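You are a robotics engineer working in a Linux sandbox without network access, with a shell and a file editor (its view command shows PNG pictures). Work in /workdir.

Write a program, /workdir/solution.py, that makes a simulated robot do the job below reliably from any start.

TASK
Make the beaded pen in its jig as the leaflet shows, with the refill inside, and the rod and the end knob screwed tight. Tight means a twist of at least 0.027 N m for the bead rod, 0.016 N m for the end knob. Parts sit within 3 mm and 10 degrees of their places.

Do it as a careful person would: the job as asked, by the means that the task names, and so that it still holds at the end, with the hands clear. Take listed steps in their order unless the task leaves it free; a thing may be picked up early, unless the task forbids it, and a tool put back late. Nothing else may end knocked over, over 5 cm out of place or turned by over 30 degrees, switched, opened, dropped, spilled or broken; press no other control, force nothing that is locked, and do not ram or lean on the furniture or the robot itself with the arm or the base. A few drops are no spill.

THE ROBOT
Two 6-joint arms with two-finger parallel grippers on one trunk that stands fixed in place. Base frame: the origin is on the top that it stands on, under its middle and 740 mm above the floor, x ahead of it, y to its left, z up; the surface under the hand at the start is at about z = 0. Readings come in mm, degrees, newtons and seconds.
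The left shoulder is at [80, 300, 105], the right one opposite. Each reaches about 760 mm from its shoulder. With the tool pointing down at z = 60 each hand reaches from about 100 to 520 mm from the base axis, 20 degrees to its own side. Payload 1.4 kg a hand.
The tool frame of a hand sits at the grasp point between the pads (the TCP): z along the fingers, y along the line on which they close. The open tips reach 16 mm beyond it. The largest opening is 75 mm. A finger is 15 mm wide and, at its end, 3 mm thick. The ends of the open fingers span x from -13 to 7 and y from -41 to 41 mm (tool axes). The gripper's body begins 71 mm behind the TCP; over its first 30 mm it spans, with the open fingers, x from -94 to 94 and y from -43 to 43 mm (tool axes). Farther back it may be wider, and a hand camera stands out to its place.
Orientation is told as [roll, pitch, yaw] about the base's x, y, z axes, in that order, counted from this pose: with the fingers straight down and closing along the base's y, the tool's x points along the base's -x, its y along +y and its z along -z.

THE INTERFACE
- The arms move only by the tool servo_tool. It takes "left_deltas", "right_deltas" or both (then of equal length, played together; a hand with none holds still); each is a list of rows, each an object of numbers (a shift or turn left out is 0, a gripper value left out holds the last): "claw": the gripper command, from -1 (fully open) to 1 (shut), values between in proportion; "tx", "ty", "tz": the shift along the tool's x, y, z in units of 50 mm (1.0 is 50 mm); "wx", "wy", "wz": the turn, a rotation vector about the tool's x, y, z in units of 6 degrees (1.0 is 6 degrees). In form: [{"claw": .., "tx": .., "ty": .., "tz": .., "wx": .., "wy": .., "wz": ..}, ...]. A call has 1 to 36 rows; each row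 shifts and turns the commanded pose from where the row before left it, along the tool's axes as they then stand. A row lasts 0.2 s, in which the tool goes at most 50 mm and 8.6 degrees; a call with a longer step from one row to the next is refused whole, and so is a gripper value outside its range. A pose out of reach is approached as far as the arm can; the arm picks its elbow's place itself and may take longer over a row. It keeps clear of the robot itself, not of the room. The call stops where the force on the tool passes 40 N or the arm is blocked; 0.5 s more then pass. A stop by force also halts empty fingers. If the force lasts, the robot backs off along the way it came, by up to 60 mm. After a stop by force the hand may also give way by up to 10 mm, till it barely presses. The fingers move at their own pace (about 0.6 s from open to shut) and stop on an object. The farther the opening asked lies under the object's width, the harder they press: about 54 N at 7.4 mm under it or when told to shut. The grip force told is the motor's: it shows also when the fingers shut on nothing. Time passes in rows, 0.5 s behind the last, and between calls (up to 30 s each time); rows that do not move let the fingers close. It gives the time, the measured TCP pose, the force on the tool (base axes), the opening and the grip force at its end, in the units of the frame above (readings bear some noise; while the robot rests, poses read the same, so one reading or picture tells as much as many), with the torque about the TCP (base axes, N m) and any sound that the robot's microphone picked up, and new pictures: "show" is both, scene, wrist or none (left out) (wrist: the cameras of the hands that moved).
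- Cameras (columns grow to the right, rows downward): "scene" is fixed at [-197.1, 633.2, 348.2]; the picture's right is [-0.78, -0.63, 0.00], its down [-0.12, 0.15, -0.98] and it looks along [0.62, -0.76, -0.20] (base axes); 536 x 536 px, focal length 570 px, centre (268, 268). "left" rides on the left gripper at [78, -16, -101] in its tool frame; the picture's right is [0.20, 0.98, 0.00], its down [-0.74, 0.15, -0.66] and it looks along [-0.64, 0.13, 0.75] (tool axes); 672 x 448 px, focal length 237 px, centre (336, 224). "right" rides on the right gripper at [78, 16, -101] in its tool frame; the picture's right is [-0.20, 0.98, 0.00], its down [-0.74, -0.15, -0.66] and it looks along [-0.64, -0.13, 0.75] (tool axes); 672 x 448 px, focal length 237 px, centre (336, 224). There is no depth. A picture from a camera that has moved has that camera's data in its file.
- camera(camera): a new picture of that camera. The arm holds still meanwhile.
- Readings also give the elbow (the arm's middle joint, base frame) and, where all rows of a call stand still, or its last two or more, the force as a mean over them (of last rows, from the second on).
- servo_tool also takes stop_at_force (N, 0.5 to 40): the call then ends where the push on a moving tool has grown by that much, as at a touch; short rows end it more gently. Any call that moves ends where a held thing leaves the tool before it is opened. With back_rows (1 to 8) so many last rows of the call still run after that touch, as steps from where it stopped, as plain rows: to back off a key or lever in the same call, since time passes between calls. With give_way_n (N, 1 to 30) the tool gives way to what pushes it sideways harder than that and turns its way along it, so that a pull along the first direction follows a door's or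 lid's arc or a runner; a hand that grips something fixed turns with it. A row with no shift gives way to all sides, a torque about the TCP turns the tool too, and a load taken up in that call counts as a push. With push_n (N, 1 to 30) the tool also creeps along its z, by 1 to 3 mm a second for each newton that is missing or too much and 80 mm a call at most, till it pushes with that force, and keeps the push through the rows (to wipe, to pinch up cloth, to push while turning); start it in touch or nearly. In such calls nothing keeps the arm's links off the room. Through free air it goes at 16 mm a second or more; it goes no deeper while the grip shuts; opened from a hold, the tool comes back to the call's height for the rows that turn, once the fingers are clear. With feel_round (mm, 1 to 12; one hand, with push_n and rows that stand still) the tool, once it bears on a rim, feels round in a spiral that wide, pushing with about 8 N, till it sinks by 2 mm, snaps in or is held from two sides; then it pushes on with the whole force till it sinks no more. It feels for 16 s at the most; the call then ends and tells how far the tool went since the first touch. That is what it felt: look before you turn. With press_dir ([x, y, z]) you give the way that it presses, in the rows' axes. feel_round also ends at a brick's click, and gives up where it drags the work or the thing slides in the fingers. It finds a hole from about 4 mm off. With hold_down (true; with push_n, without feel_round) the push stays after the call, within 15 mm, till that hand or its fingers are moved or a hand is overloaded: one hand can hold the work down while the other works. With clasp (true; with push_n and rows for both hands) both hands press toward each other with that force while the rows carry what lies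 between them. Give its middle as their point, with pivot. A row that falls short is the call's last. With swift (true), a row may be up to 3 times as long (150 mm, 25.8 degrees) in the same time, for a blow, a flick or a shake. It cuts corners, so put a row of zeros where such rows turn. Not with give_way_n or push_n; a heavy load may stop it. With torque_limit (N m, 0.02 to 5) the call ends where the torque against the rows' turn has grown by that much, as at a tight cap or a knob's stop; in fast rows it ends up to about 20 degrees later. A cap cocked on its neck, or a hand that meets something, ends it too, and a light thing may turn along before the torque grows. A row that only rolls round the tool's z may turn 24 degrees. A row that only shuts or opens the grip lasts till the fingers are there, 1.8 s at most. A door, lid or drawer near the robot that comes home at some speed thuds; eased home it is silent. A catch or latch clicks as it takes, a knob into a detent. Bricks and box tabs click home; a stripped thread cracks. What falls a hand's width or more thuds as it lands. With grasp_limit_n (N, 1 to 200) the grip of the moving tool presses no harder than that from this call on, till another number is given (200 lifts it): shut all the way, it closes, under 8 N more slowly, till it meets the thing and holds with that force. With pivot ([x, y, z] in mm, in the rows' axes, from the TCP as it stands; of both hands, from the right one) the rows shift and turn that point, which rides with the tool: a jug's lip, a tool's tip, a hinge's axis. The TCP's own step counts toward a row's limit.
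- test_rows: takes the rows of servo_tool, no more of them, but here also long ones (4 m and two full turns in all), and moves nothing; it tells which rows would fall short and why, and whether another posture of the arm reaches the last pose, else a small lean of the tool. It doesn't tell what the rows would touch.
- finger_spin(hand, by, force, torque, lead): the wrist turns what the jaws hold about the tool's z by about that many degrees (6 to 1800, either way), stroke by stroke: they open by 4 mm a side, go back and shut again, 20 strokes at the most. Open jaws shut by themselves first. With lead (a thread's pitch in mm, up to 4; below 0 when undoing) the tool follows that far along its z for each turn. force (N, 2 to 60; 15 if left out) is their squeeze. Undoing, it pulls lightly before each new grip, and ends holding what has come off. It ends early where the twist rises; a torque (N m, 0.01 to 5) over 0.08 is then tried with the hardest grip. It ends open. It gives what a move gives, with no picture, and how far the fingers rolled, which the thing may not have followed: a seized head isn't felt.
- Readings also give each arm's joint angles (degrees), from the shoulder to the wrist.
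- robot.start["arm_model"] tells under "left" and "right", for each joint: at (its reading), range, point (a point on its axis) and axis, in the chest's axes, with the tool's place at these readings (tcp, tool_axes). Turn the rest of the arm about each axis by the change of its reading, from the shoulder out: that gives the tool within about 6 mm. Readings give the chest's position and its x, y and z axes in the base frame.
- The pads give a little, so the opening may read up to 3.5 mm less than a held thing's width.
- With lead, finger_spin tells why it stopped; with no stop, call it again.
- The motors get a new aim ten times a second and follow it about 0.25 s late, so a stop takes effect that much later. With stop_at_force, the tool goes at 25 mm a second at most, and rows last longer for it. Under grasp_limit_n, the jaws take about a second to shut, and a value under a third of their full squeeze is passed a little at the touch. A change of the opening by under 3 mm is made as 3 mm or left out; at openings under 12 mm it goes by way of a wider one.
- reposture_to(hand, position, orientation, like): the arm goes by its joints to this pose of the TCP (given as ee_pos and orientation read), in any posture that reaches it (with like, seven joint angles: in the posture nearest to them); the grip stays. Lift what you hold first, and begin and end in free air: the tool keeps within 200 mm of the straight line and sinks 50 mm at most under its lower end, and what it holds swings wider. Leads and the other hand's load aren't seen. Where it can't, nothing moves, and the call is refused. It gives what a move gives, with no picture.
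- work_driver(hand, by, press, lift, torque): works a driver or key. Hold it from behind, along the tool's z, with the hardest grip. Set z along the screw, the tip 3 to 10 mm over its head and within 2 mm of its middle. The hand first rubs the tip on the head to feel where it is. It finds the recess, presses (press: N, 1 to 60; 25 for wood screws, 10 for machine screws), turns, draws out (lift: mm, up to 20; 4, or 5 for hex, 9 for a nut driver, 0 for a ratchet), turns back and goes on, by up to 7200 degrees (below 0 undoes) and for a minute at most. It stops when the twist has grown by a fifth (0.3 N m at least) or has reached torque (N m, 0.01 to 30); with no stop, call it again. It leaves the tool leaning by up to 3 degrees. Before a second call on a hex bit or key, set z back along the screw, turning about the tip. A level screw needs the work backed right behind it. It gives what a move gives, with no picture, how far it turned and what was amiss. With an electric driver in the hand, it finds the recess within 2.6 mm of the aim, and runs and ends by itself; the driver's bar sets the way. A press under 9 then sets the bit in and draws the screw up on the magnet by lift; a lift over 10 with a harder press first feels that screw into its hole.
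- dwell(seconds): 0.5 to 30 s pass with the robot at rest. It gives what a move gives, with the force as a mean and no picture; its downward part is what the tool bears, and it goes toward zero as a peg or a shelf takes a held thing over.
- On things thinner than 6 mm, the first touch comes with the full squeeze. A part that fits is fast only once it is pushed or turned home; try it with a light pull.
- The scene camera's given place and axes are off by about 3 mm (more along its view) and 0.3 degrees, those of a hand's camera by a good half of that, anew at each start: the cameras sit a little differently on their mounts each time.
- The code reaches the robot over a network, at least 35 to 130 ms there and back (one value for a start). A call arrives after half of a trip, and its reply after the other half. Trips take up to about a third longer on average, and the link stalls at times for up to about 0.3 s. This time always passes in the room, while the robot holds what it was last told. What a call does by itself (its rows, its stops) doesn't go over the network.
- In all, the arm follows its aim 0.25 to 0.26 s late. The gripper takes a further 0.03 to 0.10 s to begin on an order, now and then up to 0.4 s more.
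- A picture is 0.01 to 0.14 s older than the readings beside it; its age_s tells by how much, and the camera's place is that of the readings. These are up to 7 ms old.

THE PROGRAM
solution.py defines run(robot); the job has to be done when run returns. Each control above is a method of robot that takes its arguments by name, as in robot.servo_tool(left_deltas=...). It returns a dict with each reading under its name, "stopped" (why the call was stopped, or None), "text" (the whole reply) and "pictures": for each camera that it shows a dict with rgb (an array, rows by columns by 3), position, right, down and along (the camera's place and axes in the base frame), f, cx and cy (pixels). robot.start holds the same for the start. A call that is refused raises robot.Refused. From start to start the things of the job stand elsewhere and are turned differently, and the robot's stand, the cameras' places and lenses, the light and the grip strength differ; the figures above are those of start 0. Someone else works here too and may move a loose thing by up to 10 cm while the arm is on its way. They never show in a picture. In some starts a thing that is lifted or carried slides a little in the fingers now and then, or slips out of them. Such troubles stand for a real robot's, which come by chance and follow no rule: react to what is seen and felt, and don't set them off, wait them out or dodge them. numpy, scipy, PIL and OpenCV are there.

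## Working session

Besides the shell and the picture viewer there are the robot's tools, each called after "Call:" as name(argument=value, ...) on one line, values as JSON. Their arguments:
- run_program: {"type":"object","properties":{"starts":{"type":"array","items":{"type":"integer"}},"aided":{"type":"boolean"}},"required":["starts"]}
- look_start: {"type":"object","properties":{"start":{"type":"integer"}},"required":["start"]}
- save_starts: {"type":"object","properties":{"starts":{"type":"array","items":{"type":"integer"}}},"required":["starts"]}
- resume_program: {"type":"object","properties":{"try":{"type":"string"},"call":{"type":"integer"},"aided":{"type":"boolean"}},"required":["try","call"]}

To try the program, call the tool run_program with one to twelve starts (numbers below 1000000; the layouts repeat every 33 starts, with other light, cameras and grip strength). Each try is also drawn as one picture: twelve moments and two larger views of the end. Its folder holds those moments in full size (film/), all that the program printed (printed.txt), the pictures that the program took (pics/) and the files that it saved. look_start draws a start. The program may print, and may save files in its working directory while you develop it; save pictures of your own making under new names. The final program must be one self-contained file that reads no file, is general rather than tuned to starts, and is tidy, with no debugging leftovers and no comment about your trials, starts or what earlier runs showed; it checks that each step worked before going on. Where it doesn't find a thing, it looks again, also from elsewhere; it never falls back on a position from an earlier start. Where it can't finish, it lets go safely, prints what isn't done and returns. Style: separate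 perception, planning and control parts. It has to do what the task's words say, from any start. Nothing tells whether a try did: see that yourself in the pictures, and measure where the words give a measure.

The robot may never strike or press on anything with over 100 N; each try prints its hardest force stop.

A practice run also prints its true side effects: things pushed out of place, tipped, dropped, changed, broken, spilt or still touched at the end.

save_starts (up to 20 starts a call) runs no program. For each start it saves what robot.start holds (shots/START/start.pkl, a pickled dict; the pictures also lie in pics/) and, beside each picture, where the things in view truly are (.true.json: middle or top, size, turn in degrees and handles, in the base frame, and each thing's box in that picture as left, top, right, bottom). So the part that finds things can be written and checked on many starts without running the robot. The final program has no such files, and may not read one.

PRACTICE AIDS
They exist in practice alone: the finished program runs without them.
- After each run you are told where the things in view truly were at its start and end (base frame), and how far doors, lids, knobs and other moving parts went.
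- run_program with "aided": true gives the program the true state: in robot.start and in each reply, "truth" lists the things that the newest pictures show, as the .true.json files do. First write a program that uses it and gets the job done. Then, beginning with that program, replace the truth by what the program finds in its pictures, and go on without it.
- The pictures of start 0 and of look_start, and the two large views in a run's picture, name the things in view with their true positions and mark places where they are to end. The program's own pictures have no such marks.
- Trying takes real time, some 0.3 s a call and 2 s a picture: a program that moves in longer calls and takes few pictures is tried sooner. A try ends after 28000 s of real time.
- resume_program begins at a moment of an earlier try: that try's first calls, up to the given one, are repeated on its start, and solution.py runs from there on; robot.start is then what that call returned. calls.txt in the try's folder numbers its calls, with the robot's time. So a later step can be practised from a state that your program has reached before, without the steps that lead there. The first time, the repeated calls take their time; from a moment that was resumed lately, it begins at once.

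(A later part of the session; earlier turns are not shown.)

```bash
cd /workdir && cat src/40_parts.py src/50_planning.py
```

```text
# ======================================================================================
# Perception: the parts
# ======================================================================================

EDGE_STEP = 0.5  # pixels between the samples across an outline
PLAIN = 0.3  # the least support for an outline that is really there


def outline(view, part, piece):
    """Points along the outline of a piece in a view, with their pixels and outward directions."""
    points = to_world(part.pose, piece.points)
    pixels = view.project(points)
    hull = cv2.convexHull(pixels.astype(np.float32), returnPoints=False)[:, 0]
    hull = np.r_[hull, hull[0]]
    run = np.r_[0, np.cumsum(np.linalg.norm(np.diff(pixels[hull], axis=0), axis=1))]
    marks = np.linspace(0, run[-1], int(np.clip(run[-1] / 1.2, 24, 160)), endpoint=False)
    points = np.column_stack([np.interp(marks, run, column) for column in points[hull].T])
    pixels = view.project(points)
    along = np.roll(pixels, -1, 0) - np.roll(pixels, 1, 0)
    normals = unit(along[:, ::-1] * [1, -1] + 1e-9)
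    normals *= np.sign(((pixels - pixels.mean(0)) * normals).sum())
    lengthwise = unit(view.project(points + part.axis) - pixels + 1e-9)
    keep = (view.depth(points) > 20) & (np.abs((lengthwise * normals).sum(1)) <= piece.ends + 1e-6)
    return points[keep], pixels[keep], normals[keep]


def edge_evidence(view, part, piece, reach):
    """For points of an outline: how they move with the part and with blur, and how like its edge each offset looks."""
    points, pixels, normals = outline(view, part, piece)
    offsets = np.arange(-reach - 3, reach + 4) * EDGE_STEP
    places = pixels[:, None] + offsets[:, None] * normals[:, None]
    visible = view.open_at(places)
    keep = visible[:, reach + 3]
    if not keep.any():
        return np.zeros((0, 6)), np.zeros((0, 2 * reach + 1))
    points, pixels, normals, places, visible = (a[keep] for a in (points, pixels, normals, places, visible))
    beside = (normals[:, ::-1] * [1, -1])[:, None] * (1.5 if piece.ends < 0.3 else 0.7)
    colours = np.mean([view.sample(places + side * beside) for side in (-1, 0, 1)], 0)
    change = colours[:, 4:-2] - colours[:, 2:-4]
    size = np.linalg.norm(change - 0.55 * change.mean(-1, keepdims=True), axis=-1)
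    size *= 150 / (colours[:, 3:-3].mean(-1) + 40)
    strength = size ** 2 / (size ** 2 + 16) * (0.5 + 0.5 * size / (size + 25))
    strength *= size / (maximum_filter1d(size, 7, axis=1) + 1e-6)
    if piece.colour:
        unlike = colour_distances(view, colours)[..., COLOUR_NAMES == piece.colour].min(-1)
        strength *= 0.25 + 0.75 * np.clip((unlike[:, 6:] - unlike[:, :-6]) / 0.2, 0, 1)
    moves = [np.broadcast_to(v, points.shape) for v in np.eye(3)]
    moves += [np.radians(np.cross(v, points - part.place)) for v in part.pose[:3, :2].T]
    slopes = np.column_stack([((view.project(points + 0.1 * move) - pixels) * normals).sum(1) for move in moves])
    return np.column_stack([slopes / 0.1, np.ones(len(slopes))]) / EDGE_STEP, np.where(visible[:, 3:-3], strength, 0.15)


def edge_strength(views, part):
    """How much the edges near a part's outline look like its own."""
    strengths = [edge_evidence(view, part, piece, 5)[1].max(1) for view in views for piece in part.shape.pieces]
    return np.concatenate(strengths + [np.zeros(20)]).mean()


def nudged(part, change):
    return Part(part.shape, part.place + change[:3], turn(part.pose[:3, :2] @ change[3:5]) @ part.axis)


@dataclass
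class Fit:
    """A part as its outline shows it: how well the edges agree (0 to 1), and over how many points."""
    part: Part
    support: float = 0.0
    points: int = 0
    bore: float = 1.0
    change: np.ndarray = None
    information: np.ndarray = None


def fit_outline(views, guess, shift, tilt, pieces=None, blur=0.0):
    """The pose near a guess at which a part's outline best follows the edges; shift and tilt are the doubts."""
    spread = np.r_[np.broadcast_to(shift, 3), tilt, tilt, blur] + 1e-3
    random = np.random.default_rng(0)
    fit, total = Fit(guess), np.zeros(6)
    for width in (1.0, 0.35, 0.1):
        reach = int(min(6 + width * 10 * (spread[:3].max() + np.radians(tilt) * guess.shape.height), 70))
        evidence = [edge_evidence(view, fit.part, piece, reach)
                    for view in views for piece in pieces or guess.shape.pieces]
        slopes, strength = (np.vstack(column) for column in zip(*evidence))
        if len(slopes) < 8:
            return Fit(guess)
        rows, offsets = np.arange(len(slopes))[:, None], np.arange(-reach, reach + 1)
        change = np.zeros(6)
        for scale in (1.3, 0.4, 0.12):
            trials = change + np.vstack([np.zeros(6), random.normal(0, scale * width * spread, (700, 6))])
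            columns = np.clip(np.round(slopes @ trials.T), -reach, reach).astype(int) + reach
            scores = strength[rows, columns].sum(0) - 0.6 * (((total + trials) / spread) ** 2).sum(1)
            change = trials[scores.argmax()]
        for _ in range(6):
            weights = strength ** 4 * np.exp(-0.5 * ((offsets - (slopes @ change)[:, None]) / 1.6) ** 2) + 1e-9
            found = weights @ offsets / weights.sum(1)
            trust = 0.5 * np.minimum(weights.max(1) ** 0.5, 0.5)
            information = slopes.T * trust @ slopes + np.diag(spread ** -2)
            change = np.linalg.solve(information, slopes.T @ (trust * found) - total / spread ** 2)
        columns = np.clip(np.round(slopes @ change), -reach, reach).astype(int) + reach
        total = total + change
        fit = Fit(nudged(guess, total), strength[rows[:, 0], columns].mean(), len(slopes))
        fit.change, fit.information = total[:5], np.linalg.inv(np.linalg.inv(information)[:5, :5])
    return fit


def measure(views, guess, shift, tilt, pieces=None):
    """A part as all the views show it, or None. Each view is fitted alone, so that they need not quite agree."""
    fits = [fit_outline([view], guess, shift, tilt, pieces, blur=0.25) for view in views]
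    if min(fit.support for fit in fits) < PLAIN or min(fit.points for fit in fits) < 8:
        return None
    prior = np.diag((np.r_[np.broadcast_to(shift, 3), tilt, tilt] + 1e-3) ** -2)
    information = sum(fit.information for fit in fits) - (len(fits) - 1) * prior
    return nudged(guess, np.linalg.solve(information, sum(fit.information @ fit.change for fit in fits)))


def directions(count, lowest=0.0):
    """Directions spread evenly over the part of a sphere above some height."""
    z = 1 - (np.arange(count) / count) * (1 - lowest)
    angles = 2.39996 * np.arange(count)
    return np.column_stack([np.sqrt(1 - z * z) * np.cos(angles), np.sqrt(1 - z * z) * np.sin(angles), z])


BORE_AXES = directions(900)
BORE_RINGS = np.array([axes_along(axis) for axis in BORE_AXES]) @ ring_of_balls(1, 0, 0)[:, :3].T


def find_bore(views, bead):
    """The direction of a bead's bore, from the dark mouth at its ends, and how plainly that shows."""
    rings, half = np.swapaxes(BORE_RINGS, 1, 2), bead.shape.height / 2
    scores, weights = np.zeros(len(BORE_AXES)), np.full(len(BORE_AXES), 0.15)
    for view in views:
        facing = BORE_AXES @ unit(view.eye - bead.place)
        ends = BORE_AXES[:, None] * np.sign(facing)[:, None, None]
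        inner, outer = (view.project(bead.place + ends * height + rings * radius)
                        for height, radius in ((half, MOUTH - 1.2), (half - 0.7, MOUTH + 1.2)))
        dark, light = (np.log(view.sample(pixels).sum(-1).clip(0) + 30) for pixels in (inner, outer))
        weight = np.clip(2 * np.abs(facing) - 0.7, 0, 1) * view.open_at(outer).all(1)
        scores += weight * np.sort(np.clip(light - dark, -0.3, 0.3), 1)[:, :6].mean(1)
        weights += weight
    scores /= weights
    best = scores.argmax()
    nearness = BORE_AXES @ BORE_AXES[best]
    shares = np.maximum(scores - 0.7 * scores[best], 1e-9) * (np.abs(nearness) > 0.95) * np.sign(nearness)
    return unit(shares @ BORE_AXES), scores[best]


def find_leaflet(views):
    """The pose of the leaflet's stand: the middle of its front edge, with x pointing behind it."""
    across = np.linspace(-200, 200, 21)
    face = [[0.52 * z, y, z] for z in (6, 16, 40, 90) for y in across]
    table = [[x, y, 0] for x in (-5, -14, -30) for y in across]
    table += [[x, side * y, 0] for x in (0, 8, 16) for y in (222, 240, 260) for side in (-1, 1)]
    points, signs = np.array(face + table), np.r_[-np.ones(len(face)), np.ones(len(table))]
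    maps = [np.float32((colour_names(view, cv2.blur(view.rgb, (3, 3))) == "table") - 0.5) for view in views]
    best = np.array([190.0, 0.0, 0.0])
    for runs in ((np.arange(-150, 181, 15), np.arange(-360, 361, 40), np.arange(-28, 29, 4)),
                 (np.arange(-15, 16, 3), np.arange(-60, 61, 10), np.arange(-4, 4.1, 1)),
                 (np.arange(-3, 4, 1), np.arange(-12, 13, 4), np.arange(-1, 1.1, 0.5))):
        trials = best + grid_of(*runs)
        poses = frame(turn(trials[:, 2:] * UP), trials * [1, 1, 0])
        places = points @ np.swapaxes(poses[:, :3, :3], 1, 2) + poses[:, None, :3, 3]
        scores = 0
        for view, table_map in zip(views, maps):
            pixels = view.project(places)
            values = view.sample(pixels, table_map, cv2.INTER_NEAREST) * view.open_at(pixels) * signs
            scores += np.minimum(values, 2 * values).sum(1)
        best = trials[scores.argmax()]
    return poses[scores.argmax()]


def colour_shares(views, places, names=("gold", "teal", "purple", "pink", "grey")):
    """For each of some colours, the share of the views that show it at each of some places."""
    votes, seen = 0, 0
    for view in views:
        pixels = view.project(places)
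        weight = view.open_at(pixels) * np.minimum(250 / np.linalg.norm(places - view.eye, axis=-1), 1.3) ** 3
        colours = colour_names(view, view.sample(pixels, cv2.GaussianBlur(view.rgb, (0, 0), 0.7)))
        votes, seen = votes + weight * (colours == np.array(names)[:, None, None]), seen + weight
    return zip(names, votes / (seen + 0.1))


def spots_within(low, high, step, rise):
    """A grid of places a little above the table and the boards."""
    spots = np.stack(np.meshgrid(*(np.arange(a, b, step) for a, b in zip(low, high)), indexing="ij"), -1)
    return np.concatenate([spots, surface_under(spots)[..., None] + rise], -1)


def peaks(spots, shares, least, apart):
    """The places at which the shares rise above some value, the highest first."""
    places, shares = [], shares.copy()
    while shares.max() > least and len(places) < 15:
        distances = np.linalg.norm(spots - spots.reshape(-1, 3)[shares.argmax()], axis=-1)
        places.append(np.average(spots[distances < 7], 0, shares[distances < 7] ** 3))
        shares[distances < apart] = 0
    return places


def find_things(views, low, high):
    """The colour and rough place of each loose thing that the views agree on, within some bounds."""
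    pegs = np.pad(PEGS, ((0, 0), (0, 1)), constant_values=PEG_TOP + 3.5)
    pegs = pegs[((PEGS > low) & (PEGS < high)).all(1)]
    things = [(name, peg) for name, shares in colour_shares(views, pegs[:, None] + ring_of_balls(4, 0, 0)[:, :3])
              for peg in pegs[shares.mean(1) > 0.6]] if len(pegs) else []
    views = [view.behind(view.screens + [peg + ALL_ROUND * [6, 6, 4] for _, peg in things]) for view in views]
    spots = spots_within(low, high, 2.0, 4.0)
    for name, shares in colour_shares(views, spots):
        places = peaks(spots, cv2.GaussianBlur(shares, (0, 0), 1.5), 0.8 if name == "grey" else 0.4,
                       17 if name == "pink" else 11)
        things += [(name, place) for place in places]
    return things


LOOSE_SHAPES = [TEAL, PURPLE, PINK, YELLOW, KNOB, SPACER, OTHER]


def resting(shape, place, axis, level=None):
    """A part above a place, with its lowest point on some level or on what lies beneath it."""
    level = surface_under(place) if level is None else level
    return Part(shape, np.r_[place[:2], level - (shape.points @ axes_along(axis)[2]).min()], axis)


def best_views(views, place, count):
    """The nearest of the views that show a place."""
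    views = [view for view in views if view.sees(place + ALL_ROUND * 5).mean() > 0.8]
    return sorted(views, key=lambda view: np.linalg.norm(view.eye - place))[:count]


def recognise(views, colour, place, doubt=3.0):
    """The part of some colour, and its pose, that best explains the outline near a place."""
    views = [view.up_to(place, PEG_BODIES) for view in best_views(views, place, 4)]
    if not views:
        return None
    peg = PEGS[np.linalg.norm(PEGS - place[:2], axis=1).argmin()]
    shapes = [shape for shape in LOOSE_SHAPES if shape.colour == colour]
    fits = [fit_outline(views, resting(shape, place, UP), [doubt, doubt, 0.7], 0) for shape in shapes]
    if np.linalg.norm(peg - place[:2]) < 12:
        fits += [fit_outline(views, resting(shape, peg, UP, PEG_TOP), 0.7, 0) for shape in shapes]
    best = max(fits, key=lambda fit: fit.support)
    if best.part.shape in (SPACER, KNOB):
        flat = [heading(azimuth) for azimuth in range(0, 360, 45)]
        guesses = [resting(SPACER, best.part.place, axis) for axis in directions(13)[2:]]
        guesses += [resting(KNOB, best.part.place, axis) for axis in flat + [-UP]]
        tilted = max((fit_outline(views, guess, [1.5, 1.5, 0.7], 12) for guess in guesses), key=lambda fit: fit.support)
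        if tilted.support > best.support + 0.04 and angle_between(tilted.part.axis, UP) > 20:
            best = tilted
    else:
        for _ in range(2):
            axis, best.bore = find_bore(views, best.part)
            axis = UP if angle_between(axis, UP) < 12 else axis
            level = None if best.part.place[2] < PEG_TOP + 4 else PEG_TOP
            bore, best = best.bore, fit_outline(views, resting(best.part.shape, best.part.place, axis, level), 1.0, 0)
            best.bore = bore
        inside = views[0].sample(views[0].project(best.part.place + 5 * ALL_ROUND))
        if best.part.shape is YELLOW and np.median(chroma(inside) - views[0].tint, 0)[0] > 0.18:
            best.part.shape = OTHER
    return best


def find_parts(views, low, high):
    """The loose beads, spacers and knobs that the views show within some bounds."""
    fits = [recognise(views, colour, place) for colour, place in find_things(views, low, high)] if views else []
    parts = []
    for fit in sorted((fit for fit in fits if fit and fit.support > PLAIN), key=lambda fit: -fit.support):
        if all(np.linalg.norm(fit.part.place - part.place) > 8 for part in parts):
            parts.append(fit.part)
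    return parts


def find_stick(views, shape, low, high):
    """The rod or the refill, as a list of one or none: it lies or stands where the colour of its head shows."""
    if not views:
        return []
    radius, middle = shape.pieces[0].profile[0][0], shape.pieces[0].points[:, 2].mean()
    spots = spots_within(low, high, 1.5, radius)
    (_, shares), = colour_shares(views, spots, [shape.colour])
    heads = peaks(spots, cv2.GaussianBlur(shares, (0, 0), 1.0), 0.15, 12)
    holder = Part(shape, np.r_[ROD_STAND if shape is ROD else SLEEVE, BOARD_TOP])
    fits = [fit_outline(best_views(views, holder.at(middle), 4) or views, holder, [1.0, 1.0, 0.3], 1)]
    for head in heads:
        near = best_views(views, head, 4) or views
        guesses = [Part(shape, head - middle * heading(azimuth), heading(azimuth)) for azimuth in range(0, 360, 4)]
        guesses = sorted(guesses, key=lambda guess: -edge_strength(near, guess))[:6]
        fits += [fit_outline(near, guess, [2.5, 2.5, 1.5], 3) for guess in guesses + [resting(shape, head, UP)]]
    best = max(fits, key=lambda fit: fit.support * (fit.points > 100))
    return [best.part] if best.support > PLAIN else []
# ======================================================================================
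# Planning: clearance and paths
# ======================================================================================

class Solid:
    """A convex body that tells how far points are from it."""

    def __init__(self, corners):
        self.corners = np.asarray(corners, float)
        self.normals = np.unique(np.vstack([ConvexHull(corners).equations[:, :3], ALL_ROUND]).round(4), axis=0)
        self.offsets = (self.corners @ self.normals.T).max(0)

    def distance(self, points):
        return (points @ self.normals.T - self.offsets).max(-1)


class Leaflet(Solid):
    """The leaflet on its stand, with balls along the edges that a hand's faces could meet."""

    def __init__(self, pose):
        super().__init__(to_world(pose, LEAFLET))
        self.edges = np.array([np.r_[self.corners[a] + share * (self.corners[b] - self.corners[a]), 0]
                               for a, b in ((1, 2), (5, 6), (2, 6)) for share in np.linspace(0, 1, 20)])


FINGERTIP_CORNERS = 2 * len(FINGER_PIECES[0])
FINGER_SOLIDS = [Solid(piece) for piece in FINGER_PIECES]
HAND_SOLIDS = [Solid(piece) for piece in HAND_PIECES]


def hand_gaps(tools, opening, balls):
    """For each tool pose, how far the fingers and how far the rest of the hand stay from some balls."""
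    local = (balls[..., :3] - tools[:, None, :3, 3]) @ tools[:, :3, :3]
    radii = np.broadcast_to(balls[..., 3], local.shape[:2])
    near = (np.abs(local - [3, 0, -87]) < np.array([103, 62, 103]) + FAR + radii[..., None]).all(-1)
    points = local[near]
    beside = np.column_stack([points[:, 0], np.abs(points[:, 1]) - opening / 2, points[:, 2]])
    gaps = np.full((2, len(tools)), FAR)
    for gap, solids, at in zip(gaps, (FINGER_SOLIDS, HAND_SOLIDS), (beside, points)):
        np.minimum.at(gap, np.nonzero(near)[0], np.min([solid.distance(at) for solid in solids], 0) - radii[near])
    return gaps


def ball_gaps(moving, balls):
    """For each row of moving balls, how far they stay from the other balls."""
    a, b = moving[..., :3], balls[:, :3]
    squares = (a * a).sum(-1)[..., None] + (b * b).sum(-1) - 2 * a @ b.T
    return (np.sqrt(np.maximum(squares, 0)) - moving[..., 3:] - balls[:, 3]).min((1, 2))


def carried(tools, balls):
    """Balls that ride with a tool, for each of its poses."""
    places = balls[:, :3] @ np.swapaxes(tools[:, :3, :3], 1, 2) + tools[:, None, :3, 3]
    return np.concatenate([places, np.broadcast_to(balls[:, 3:], places.shape[:2] + (1,))], -1)


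def link_balls(skeleton):
    """Balls along the links of an arm, for each row of joint places."""
    places = [skeleton[:, k] + share * (skeleton[:, k + 1] - skeleton[:, k])
              for k, count in ((1, 5), (2, 5), (3, 2), (4, 1)) for share in np.arange(count) / count]
    places = np.stack(places, 1)
    return np.concatenate([places, np.full(places.shape[:2] + (1,), 46.0)], -1)


def own_gaps(kinematics, joints, opening):
    """For rows of motor angles, how far a hand stays from its own upper arm and foot, beyond what the robot demands."""
    tools, points, _ = kinematics.forward(joints)
    upper = points[:, 1:2] + np.linspace(0, 0.8, 10)[:, None] * (points[:, 2:3] - points[:, 1:2])
    foot = ARM_FOOT + np.r_[kinematics.points[0, :2], 0, 0]
    foot[:, 3] = np.maximum(foot[:, 3], 40)
    upper = np.pad(upper, ((0, 0), (0, 0), (0, 1)), constant_values=40)
    return np.vstack([hand_gaps(tools, opening, upper), hand_gaps(tools, opening, foot)]).min(0)


class Room:
    """What one arm has to keep clear of, as things stand now; alone, it takes the other arm to be away."""

    def __init__(self, scene, arm, opening, load=None, ignore=None, alone=False):
        self.arm, self.leaflet, self.opening, self.load = arm, scene.leaflet, opening, load
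        self.corners = np.pad(np.vstack(hand_pieces(opening)), ((0, 0), (0, 1)))
        self.things = np.vstack([FIXTURES] + [part.balls() for part in scene.things() if part is not ignore])
        self.robot = np.vstack([carried(scene.base[None], TRUNK)[0], arm.other.foot_balls()]
                               + ([] if alone else [arm.other.balls()]))

    def gaps(self, joints):
        """For rows of motor angles: the gap beside the fingers and their load, beneath them, and that of the rest."""
        tools = self.arm.calibration.tools(joints)
        links = link_balls(self.arm.skeleton(joints))[:, 4:]
        corners = carried(tools, self.corners)[..., :3]
        fingers, hand = hand_gaps(tools, self.opening, self.things)
        heights = corners[..., 2] - surface_under(corners)
        fine, floor = [fingers], [heights[:, :FINGERTIP_CORNERS].min(1)]
        coarse = [hand, heights[:, FINGERTIP_CORNERS:].min(1), own_gaps(self.arm.chain, joints, self.opening),
                  hand_gaps(tools, self.opening, self.robot).min(0) - 10, links[..., 2].min(1) - 70,
                  ball_gaps(links, self.robot) - 10, ball_gaps(links, self.things[self.things[:, 2] > 60])]
        if self.leaflet:
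            coarse += [self.leaflet.distance(corners).min(1) - 5, self.leaflet.distance(links[..., :3]).min(1) - 51,
                       hand_gaps(tools, self.opening, self.leaflet.edges).min(0) - 5]
        if self.load:
            load = carried(tools, self.load.balls())
            fine += [ball_gaps(load, self.things)]
            floor += [(load[..., 2] - load[..., 3] - surface_under(load)).min(1)]
            coarse += [ball_gaps(load, np.vstack([self.robot, self.arm.foot_balls()]))]
        return np.min(fine, 0), np.min(floor, 0), np.min(coarse, 0)

    def gap(self, joints):
        fine, floor, coarse = self.gaps(joints)
        return np.min([fine, floor / 2, coarse], 0)


def joint_line(start, goal, step=1.5):
    count = int(np.abs(goal - start).max() / step) + 1
    return start + np.arange(1, count + 1)[:, None] / count * (goal - start)


def free_path(room, kinematics, start, goal, margin=18.0):
    """Motor angles that lead from start to goal through free air, by way of random stops if need be."""
    ends = np.array([start, goal])
    end_gaps = room.gap(ends)

    def is_free(a, b):
        line = joint_line(a, b)
        away = np.abs(line[:, None] - ends).max(-1)
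        return (room.gap(line) >= np.minimum(margin, (end_gaps - 1 + 0.5 * away).min(1))).all()

    def route(tree, index):
        return [] if index is None else [tree[index][0]] + route(tree, tree[index][1])

    def join(tree, joints):
        for index in np.argsort([np.abs(node - joints).sum() for node, _ in tree])[:2]:
            if is_free(tree[index][0], joints):
                tree.append((joints, index))
                return True
        return False

    random = np.random.default_rng(0)
    trees, stops = ([(start, None)], [(goal, None)]), [start, goal] if is_free(start, goal) else None
    for attempt in range(0 if stops else 400):
        width = min(1.0, 0.15 + attempt / 60)
        joints = start + random.random() * (goal - start) + width * random.normal([0, -12, -12, 0, 0, 0], 20)
        if kinematics.spare(joints) > 2 and room.gap(joints)[0] > margin and all([join(tree, joints) for tree in trees]):
            stops = route(trees[0], len(trees[0]) - 1)[::-1] + route(trees[1], len(trees[1]) - 1)[1:]
            break
    if not stops:
        raise Trouble("there is no free way for the arm")
    legs = []
    while len(stops) > 1:
        reach = next(k for k in range(len(stops) - 1, 0, -1) if k == 1 or is_free(stops[0], stops[k]))
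        legs.append(joint_line(stops[0], stops[reach]))
        stops = stops[reach:]
    return legs
```

```bash
cd /workdir && cat solution.py lab.py
```

```text
import sys; sys.path.insert(0,'/workdir')
from lab import *
_screw=Job.screw
def screw(self,step):
    if step.shape is ROD: return _screw(self,step)
    R=self.robot; save(self)
    arm, arc = plan_strokes(self.scene, self.arms, step)
    self.side_look(step); tr(R,'knob','purple','rod')
    self.rest(arm.other)
    arm.travel(arm.solve(shifted(arc[0], -HOVER * arc[0, :3, 2]))[0][0], step.shape.width + 20)
    arm.look(); arm.slide(arc[0]); arm.look()
    print('sweep',np.linalg.norm(pose_error(arc[0], arc[-1])[3:]),lean_of(arc[0]))
    for f in [3]*20+[4,5,6,8,11,15,20,30,45]:
        arm.fingers(0, f); g=arm.reading[arm.side+'_grip_force']; o=arm.opening
        arm.send(arm.rows_through(shifted(arc, np.outer(np.linspace(0.5, 2, len(arc)), -UP)), 100)); g2=arm.reading[arm.side+'_grip_force']
        arm.fingers(step.shape.width + 9)
        arm.move(arm.rows_through(arc[::-1], 100), 0.2)
        v=arm.look(); t={t['name']:t for t in things(R.truth)}
        print(f,g,g2,o,[t.get(n,{}).get('yaw') for n in('end knob','purple bead','bead rod','pen barrel')],t['end knob']['centre'][2]); self.height_on_pen(step,[v])
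    arm.withdraw()
Job.screw=screw
def run(robot):
    pen.run(Tap(robot))
"""dev helpers around pen.py"""
import sys,os,pickle,time,glob; sys.path.insert(0,'/workdir')
import pen
from pen import *
np.set_printoptions(precision=2,suppress=True,linewidth=220)
SHAPES={s.name:s for s in (TEAL,PURPLE,PINK,YELLOW,OTHER,SPACER,KNOB,ROD,REFILL)}
def _shape(n): return SHAPES[n]
Shape.__reduce_ex__=lambda s,p:(_shape,(s.name,)) if SHAPES.get(s.name) is s else object.__reduce_ex__(s,p)
def _vget(v):
    d=dict(v.__dict__); d['rgb']=v.rgb.astype(np.uint8); d['hidden']=np.packbits(v.hidden); return d
def _vset(v,d):
    v.__dict__.update(d); v.rgb=v.rgb.astype(np.float32); v.hidden=np.unpackbits(d['hidden']).reshape(v.rgb.shape[:2])
def _vcopy(v):
    w=View.__new__(View); w.__dict__.update(v.__dict__); return w
View.__getstate__=_vget; View.__setstate__=_vset; View.__copy__=_vcopy
class Tap:
    """counts calls, keeps the truth"""
    def __init__(s,robot):
        s._r=robot; s.start=dict(robot.start); s.Refused=robot.Refused; s.n=0; s.truth=robot.start.get('truth'); s.last=robot.start; s.O=None
        rod=[t for t in things(s.truth) if t['name']=='bead rod']
        if rod: s.O=np.round((np.array(rod[0]['centre'])*[1,1,0]-[0,200,0])/10)*10
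    def __getattr__(s,k):
        if k.startswith('_'): raise AttributeError(k)
        f=getattr(s._r,k)
        def g(**kw):
            r=f(**kw); s.n+=1
            if r.get('truth'): s.truth=r['truth']
            if k!='camera':
                s.last=r
                odd=[l for l in r['text'].split('\n') if not l.startswith(('t:','left_','right_','chest ','left joints allow','right joints allow'))]
                if odd or r.get('stopped'): print('   [%d %s] %s %s'%(s.n,k,r.get('stopped'),' | '.join(odd)[:300]))
            return r
        return g
    def __getstate__(s): return {'n':s.n,'truth':s.truth,'O':s.O,'start0':{k:v for k,v in s.__dict__.get('start',{}).items() if k!='pictures'}}
    def __setstate__(s,d): s.__dict__.update(d)
def things(t):
    if isinstance(t,dict):
        if 'things' in t: return t['things']
        return [x for v in t.values() for x in things(v)]
    return list(t or [])
KEEP=[True]
_look=Arm.look
def look(s):
    T=s.tool; v=_look(s); v.side=s.side; v.load=s.load; v.other=(s.other.tool,s.other.opening,s.other.load); v.opening=s.opening; v.pen=s.scene.pen; v.base=s.scene.base; v.n=s.robot.n; v.truth=s.robot.truth; v.O=s.robot.O
    v.jump=pose_error(v.tool,T)
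    if KEEP[0]:
        os.makedirs('views',exist_ok=True); pickle.dump(v,open('views/%03d_%s.pkl'%(s.robot.n,s.side[0]),'wb'))
    return v
Arm.look=look
def rundir(run): return glob.glob('/workdir/runs/%s*'%run)[0]
def load_view(p): return pickle.load(open(p,'rb'))
def views(run,pat=''): return [load_view(p) for p in sorted(glob.glob(rundir(run)+'/views/%s*.pkl'%pat))]
def rect(v,c,w,h,res=12,axis=UP,lines=5,label='',parts=()):
    """picture on the plane through c that holds axis and faces the camera"""
    c=np.array(c,float); n=v.eye-c; u=unit(np.cross(axis,n))
    X,Z=np.meshgrid(np.arange(-w,w,1/res),np.arange(h,-h,-1/res))
    im=np.clip(v.sample(v.project(c+X[...,None]*u+Z[...,None]*axis))*1.3,0,255).astype(np.uint8).copy()
    nn=np.cross(u,axis)
    for part in parts:
        for pc in part.shape.pieces:
            P,px,_=outline(v,part,pc); r=v.ray(px); q=v.eye+r*(((c-v.eye)@nn)/(r@nn))[:,None]-c
            for a,o in zip(q,v.open_at(px)): cv2.circle(im,(int((a@u+w)*res),int((h-a@axis)*res)),0,(0,255,0) if o else (255,0,0),-1)
    if lines:
      for x in range(-(w//lines)*lines,w,lines): cv2.line(im,(int((x+w)*res),0),(int((x+w)*res),8 if x else 20),(0,255,255),1)
      for z in range(int(np.ceil((c[2]-h)/lines))*lines,int(c[2]+h),lines):
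        y=int((h-(z-c[2]))*res); cv2.line(im,(0,y),(12,y),(0,255,255),1); cv2.putText(im,str(z),(14,y+4),0,0.4,(0,255,255),1)
    cv2.putText(im,label+' el%.0f'%(90-angle_between(n,UP)),(40,34),0,0.45,(255,255,255),1)
    return im
def tr(R,*names):
    print('   TRUE',' | '.join('%s %s y%d t%d'%(t['name'],(np.array(t['centre'])-R.O).astype(int),t['yaw'],t['tilt']) for t in things(R.truth) if any(n in t['name'] for n in names)))
def save(job,*x):
    pickle.dump((job,)+x,open('state_%d.pkl'%job.robot.n,'wb')); print('state',job.robot.n)
def restore(robot,run,n):
    x=pickle.load(open(rundir(run)+'/state_%d.pkl'%n,'rb')); R=x[0].robot; R._r=robot
    if robot: R.start=robot.start; R.Refused=robot.Refused; R.last=robot.start
    return x
_send=Arm.send
VERB=[1.5]
def send(self,rows,**o):
    aim=self.aim; ok=_send(self,rows,**o); d=self.joints-aim
    if np.abs(d).max()>VERB[0]: print('   [%d] %s off aim'%(self.robot.n,self.side),d,'rows',len(rows),'F',self.reading[self.side+'_ft_force'])
    return ok
Arm.send=send
_settle=Arm.settle
def settle(s,*a,**k):
    n=s.robot.n; m=_settle(s,*a,**k); print('   settle x%d'%(s.robot.n-n),m); return m
Arm.settle=settle
_sight=Job.sight
def sight(s,arm):
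    l0=arm.load; r=_sight(s,arm); l=arm.load.moved(arm.tool); f=l.at(l.shape.foot); p=s.on_pen(f[2])
    print('   [%d] sight inhand'%s.robot.n,arm.load.place-l0.place,'%.1fdeg'%angle_between(arm.load.axis,l0.axis),'foot',f,'off',(f-p)[:2],'pen tilt %.1f'%angle_between(s.pen_axis,UP),'' if r else 'NOPEN'); return r
Job.sight=sight
def wrap_method(cls,name,after=None,before=None):
    f=getattr(cls,name)
    def g(s,*a,**k):
        if before: before(s,*a,**k)
        r=f(s,*a,**k)
        if after: after(s,r,*a,**k)
        return r
    setattr(cls,name,g)
def desc(p): return '%s %s%s'%(p.shape.name[:6],p.place.round(1),'' if p.axis[2]>.999 else ' t%.0f/%.0f'%(angle_between(p.axis,UP),azimuth_of(p.axis)))
TN={'teal bead':TEAL,'purple bead':PURPLE,'pink bead':PINK,'yellow bead':YELLOW,'white bead':OTHER,'orange bead':OTHER,'spacer bead':SPACER,'end knob':KNOB}
def compare(job,T):
    R=job.robot
    if R.O is None: return
    out=[]; ps=[p for p in job.scene.parts if p.shape not in(ROD,REFILL)]
    for t in T:
        if t['name'] not in TN: continue
        c=np.array(t['centre'])-R.O; p=min(ps,key=lambda p:np.linalg.norm(p.place-c),default=None)
        if p is None or np.linalg.norm(p.place-c)>6: out.append('MISSED %s %s'%(t['name'],c)); continue
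        ps.remove(p); a=angle_between(p.axis,UP); da=min(abs(a-t['tilt']),abs(180-a-t['tilt']) if p.shape.either_way_up else 999)
        if p.shape is not TN[t['name']] or np.linalg.norm(p.place-c)>2.2 or da>8: out.append('OFF %s %s t%d as %s'%(t['name'],c,t['tilt'],desc(p)))
    print('survey',out,'extra',[desc(p) for p in ps])
SEEN={}
def all_truth(s,v):
    for t in things(s.robot.truth):
        if not any(k[0]==t['name'] and np.linalg.norm(np.subtract(k[1],t['centre']))<4 for k in SEEN): SEEN[t['name'],tuple(t['centre'])]=t
wrap_method(Arm,'look',all_truth)
wrap_method(Bench,'survey',lambda s,r:(compare(s,list(SEEN.values())),save(s)))
wrap_method(Job,'pick',lambda s,a,g,p:print('   grip %.1f %.0fN'%(a.opening,a.reading[a.side+'_grip_force']),a.load.place),lambda s,g,p:print('[%d] PICK'%s.robot.n,desc(p),g.arm.side,'%.1f lean %.0f open %.0f'%(g.score,lean_of(g.tool),g.opening)))
wrap_method(Job,'height_on_pen',lambda s,h,st,v:print('   [%d] height'%s.robot.n,h and round(h-st.height,2)))
wrap_method(Bench,'note',None,lambda s,ps:s.robot.n>36 and print('   [%d] note'%s.robot.n,[desc(p) for p in ps]))
for n in('search','examine','put_down','recover','relay','screw'):
    wrap_method(Job,n,None,lambda s,*a,n=n:print('[%d] %s'%(s.robot.n,n.upper())))
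```

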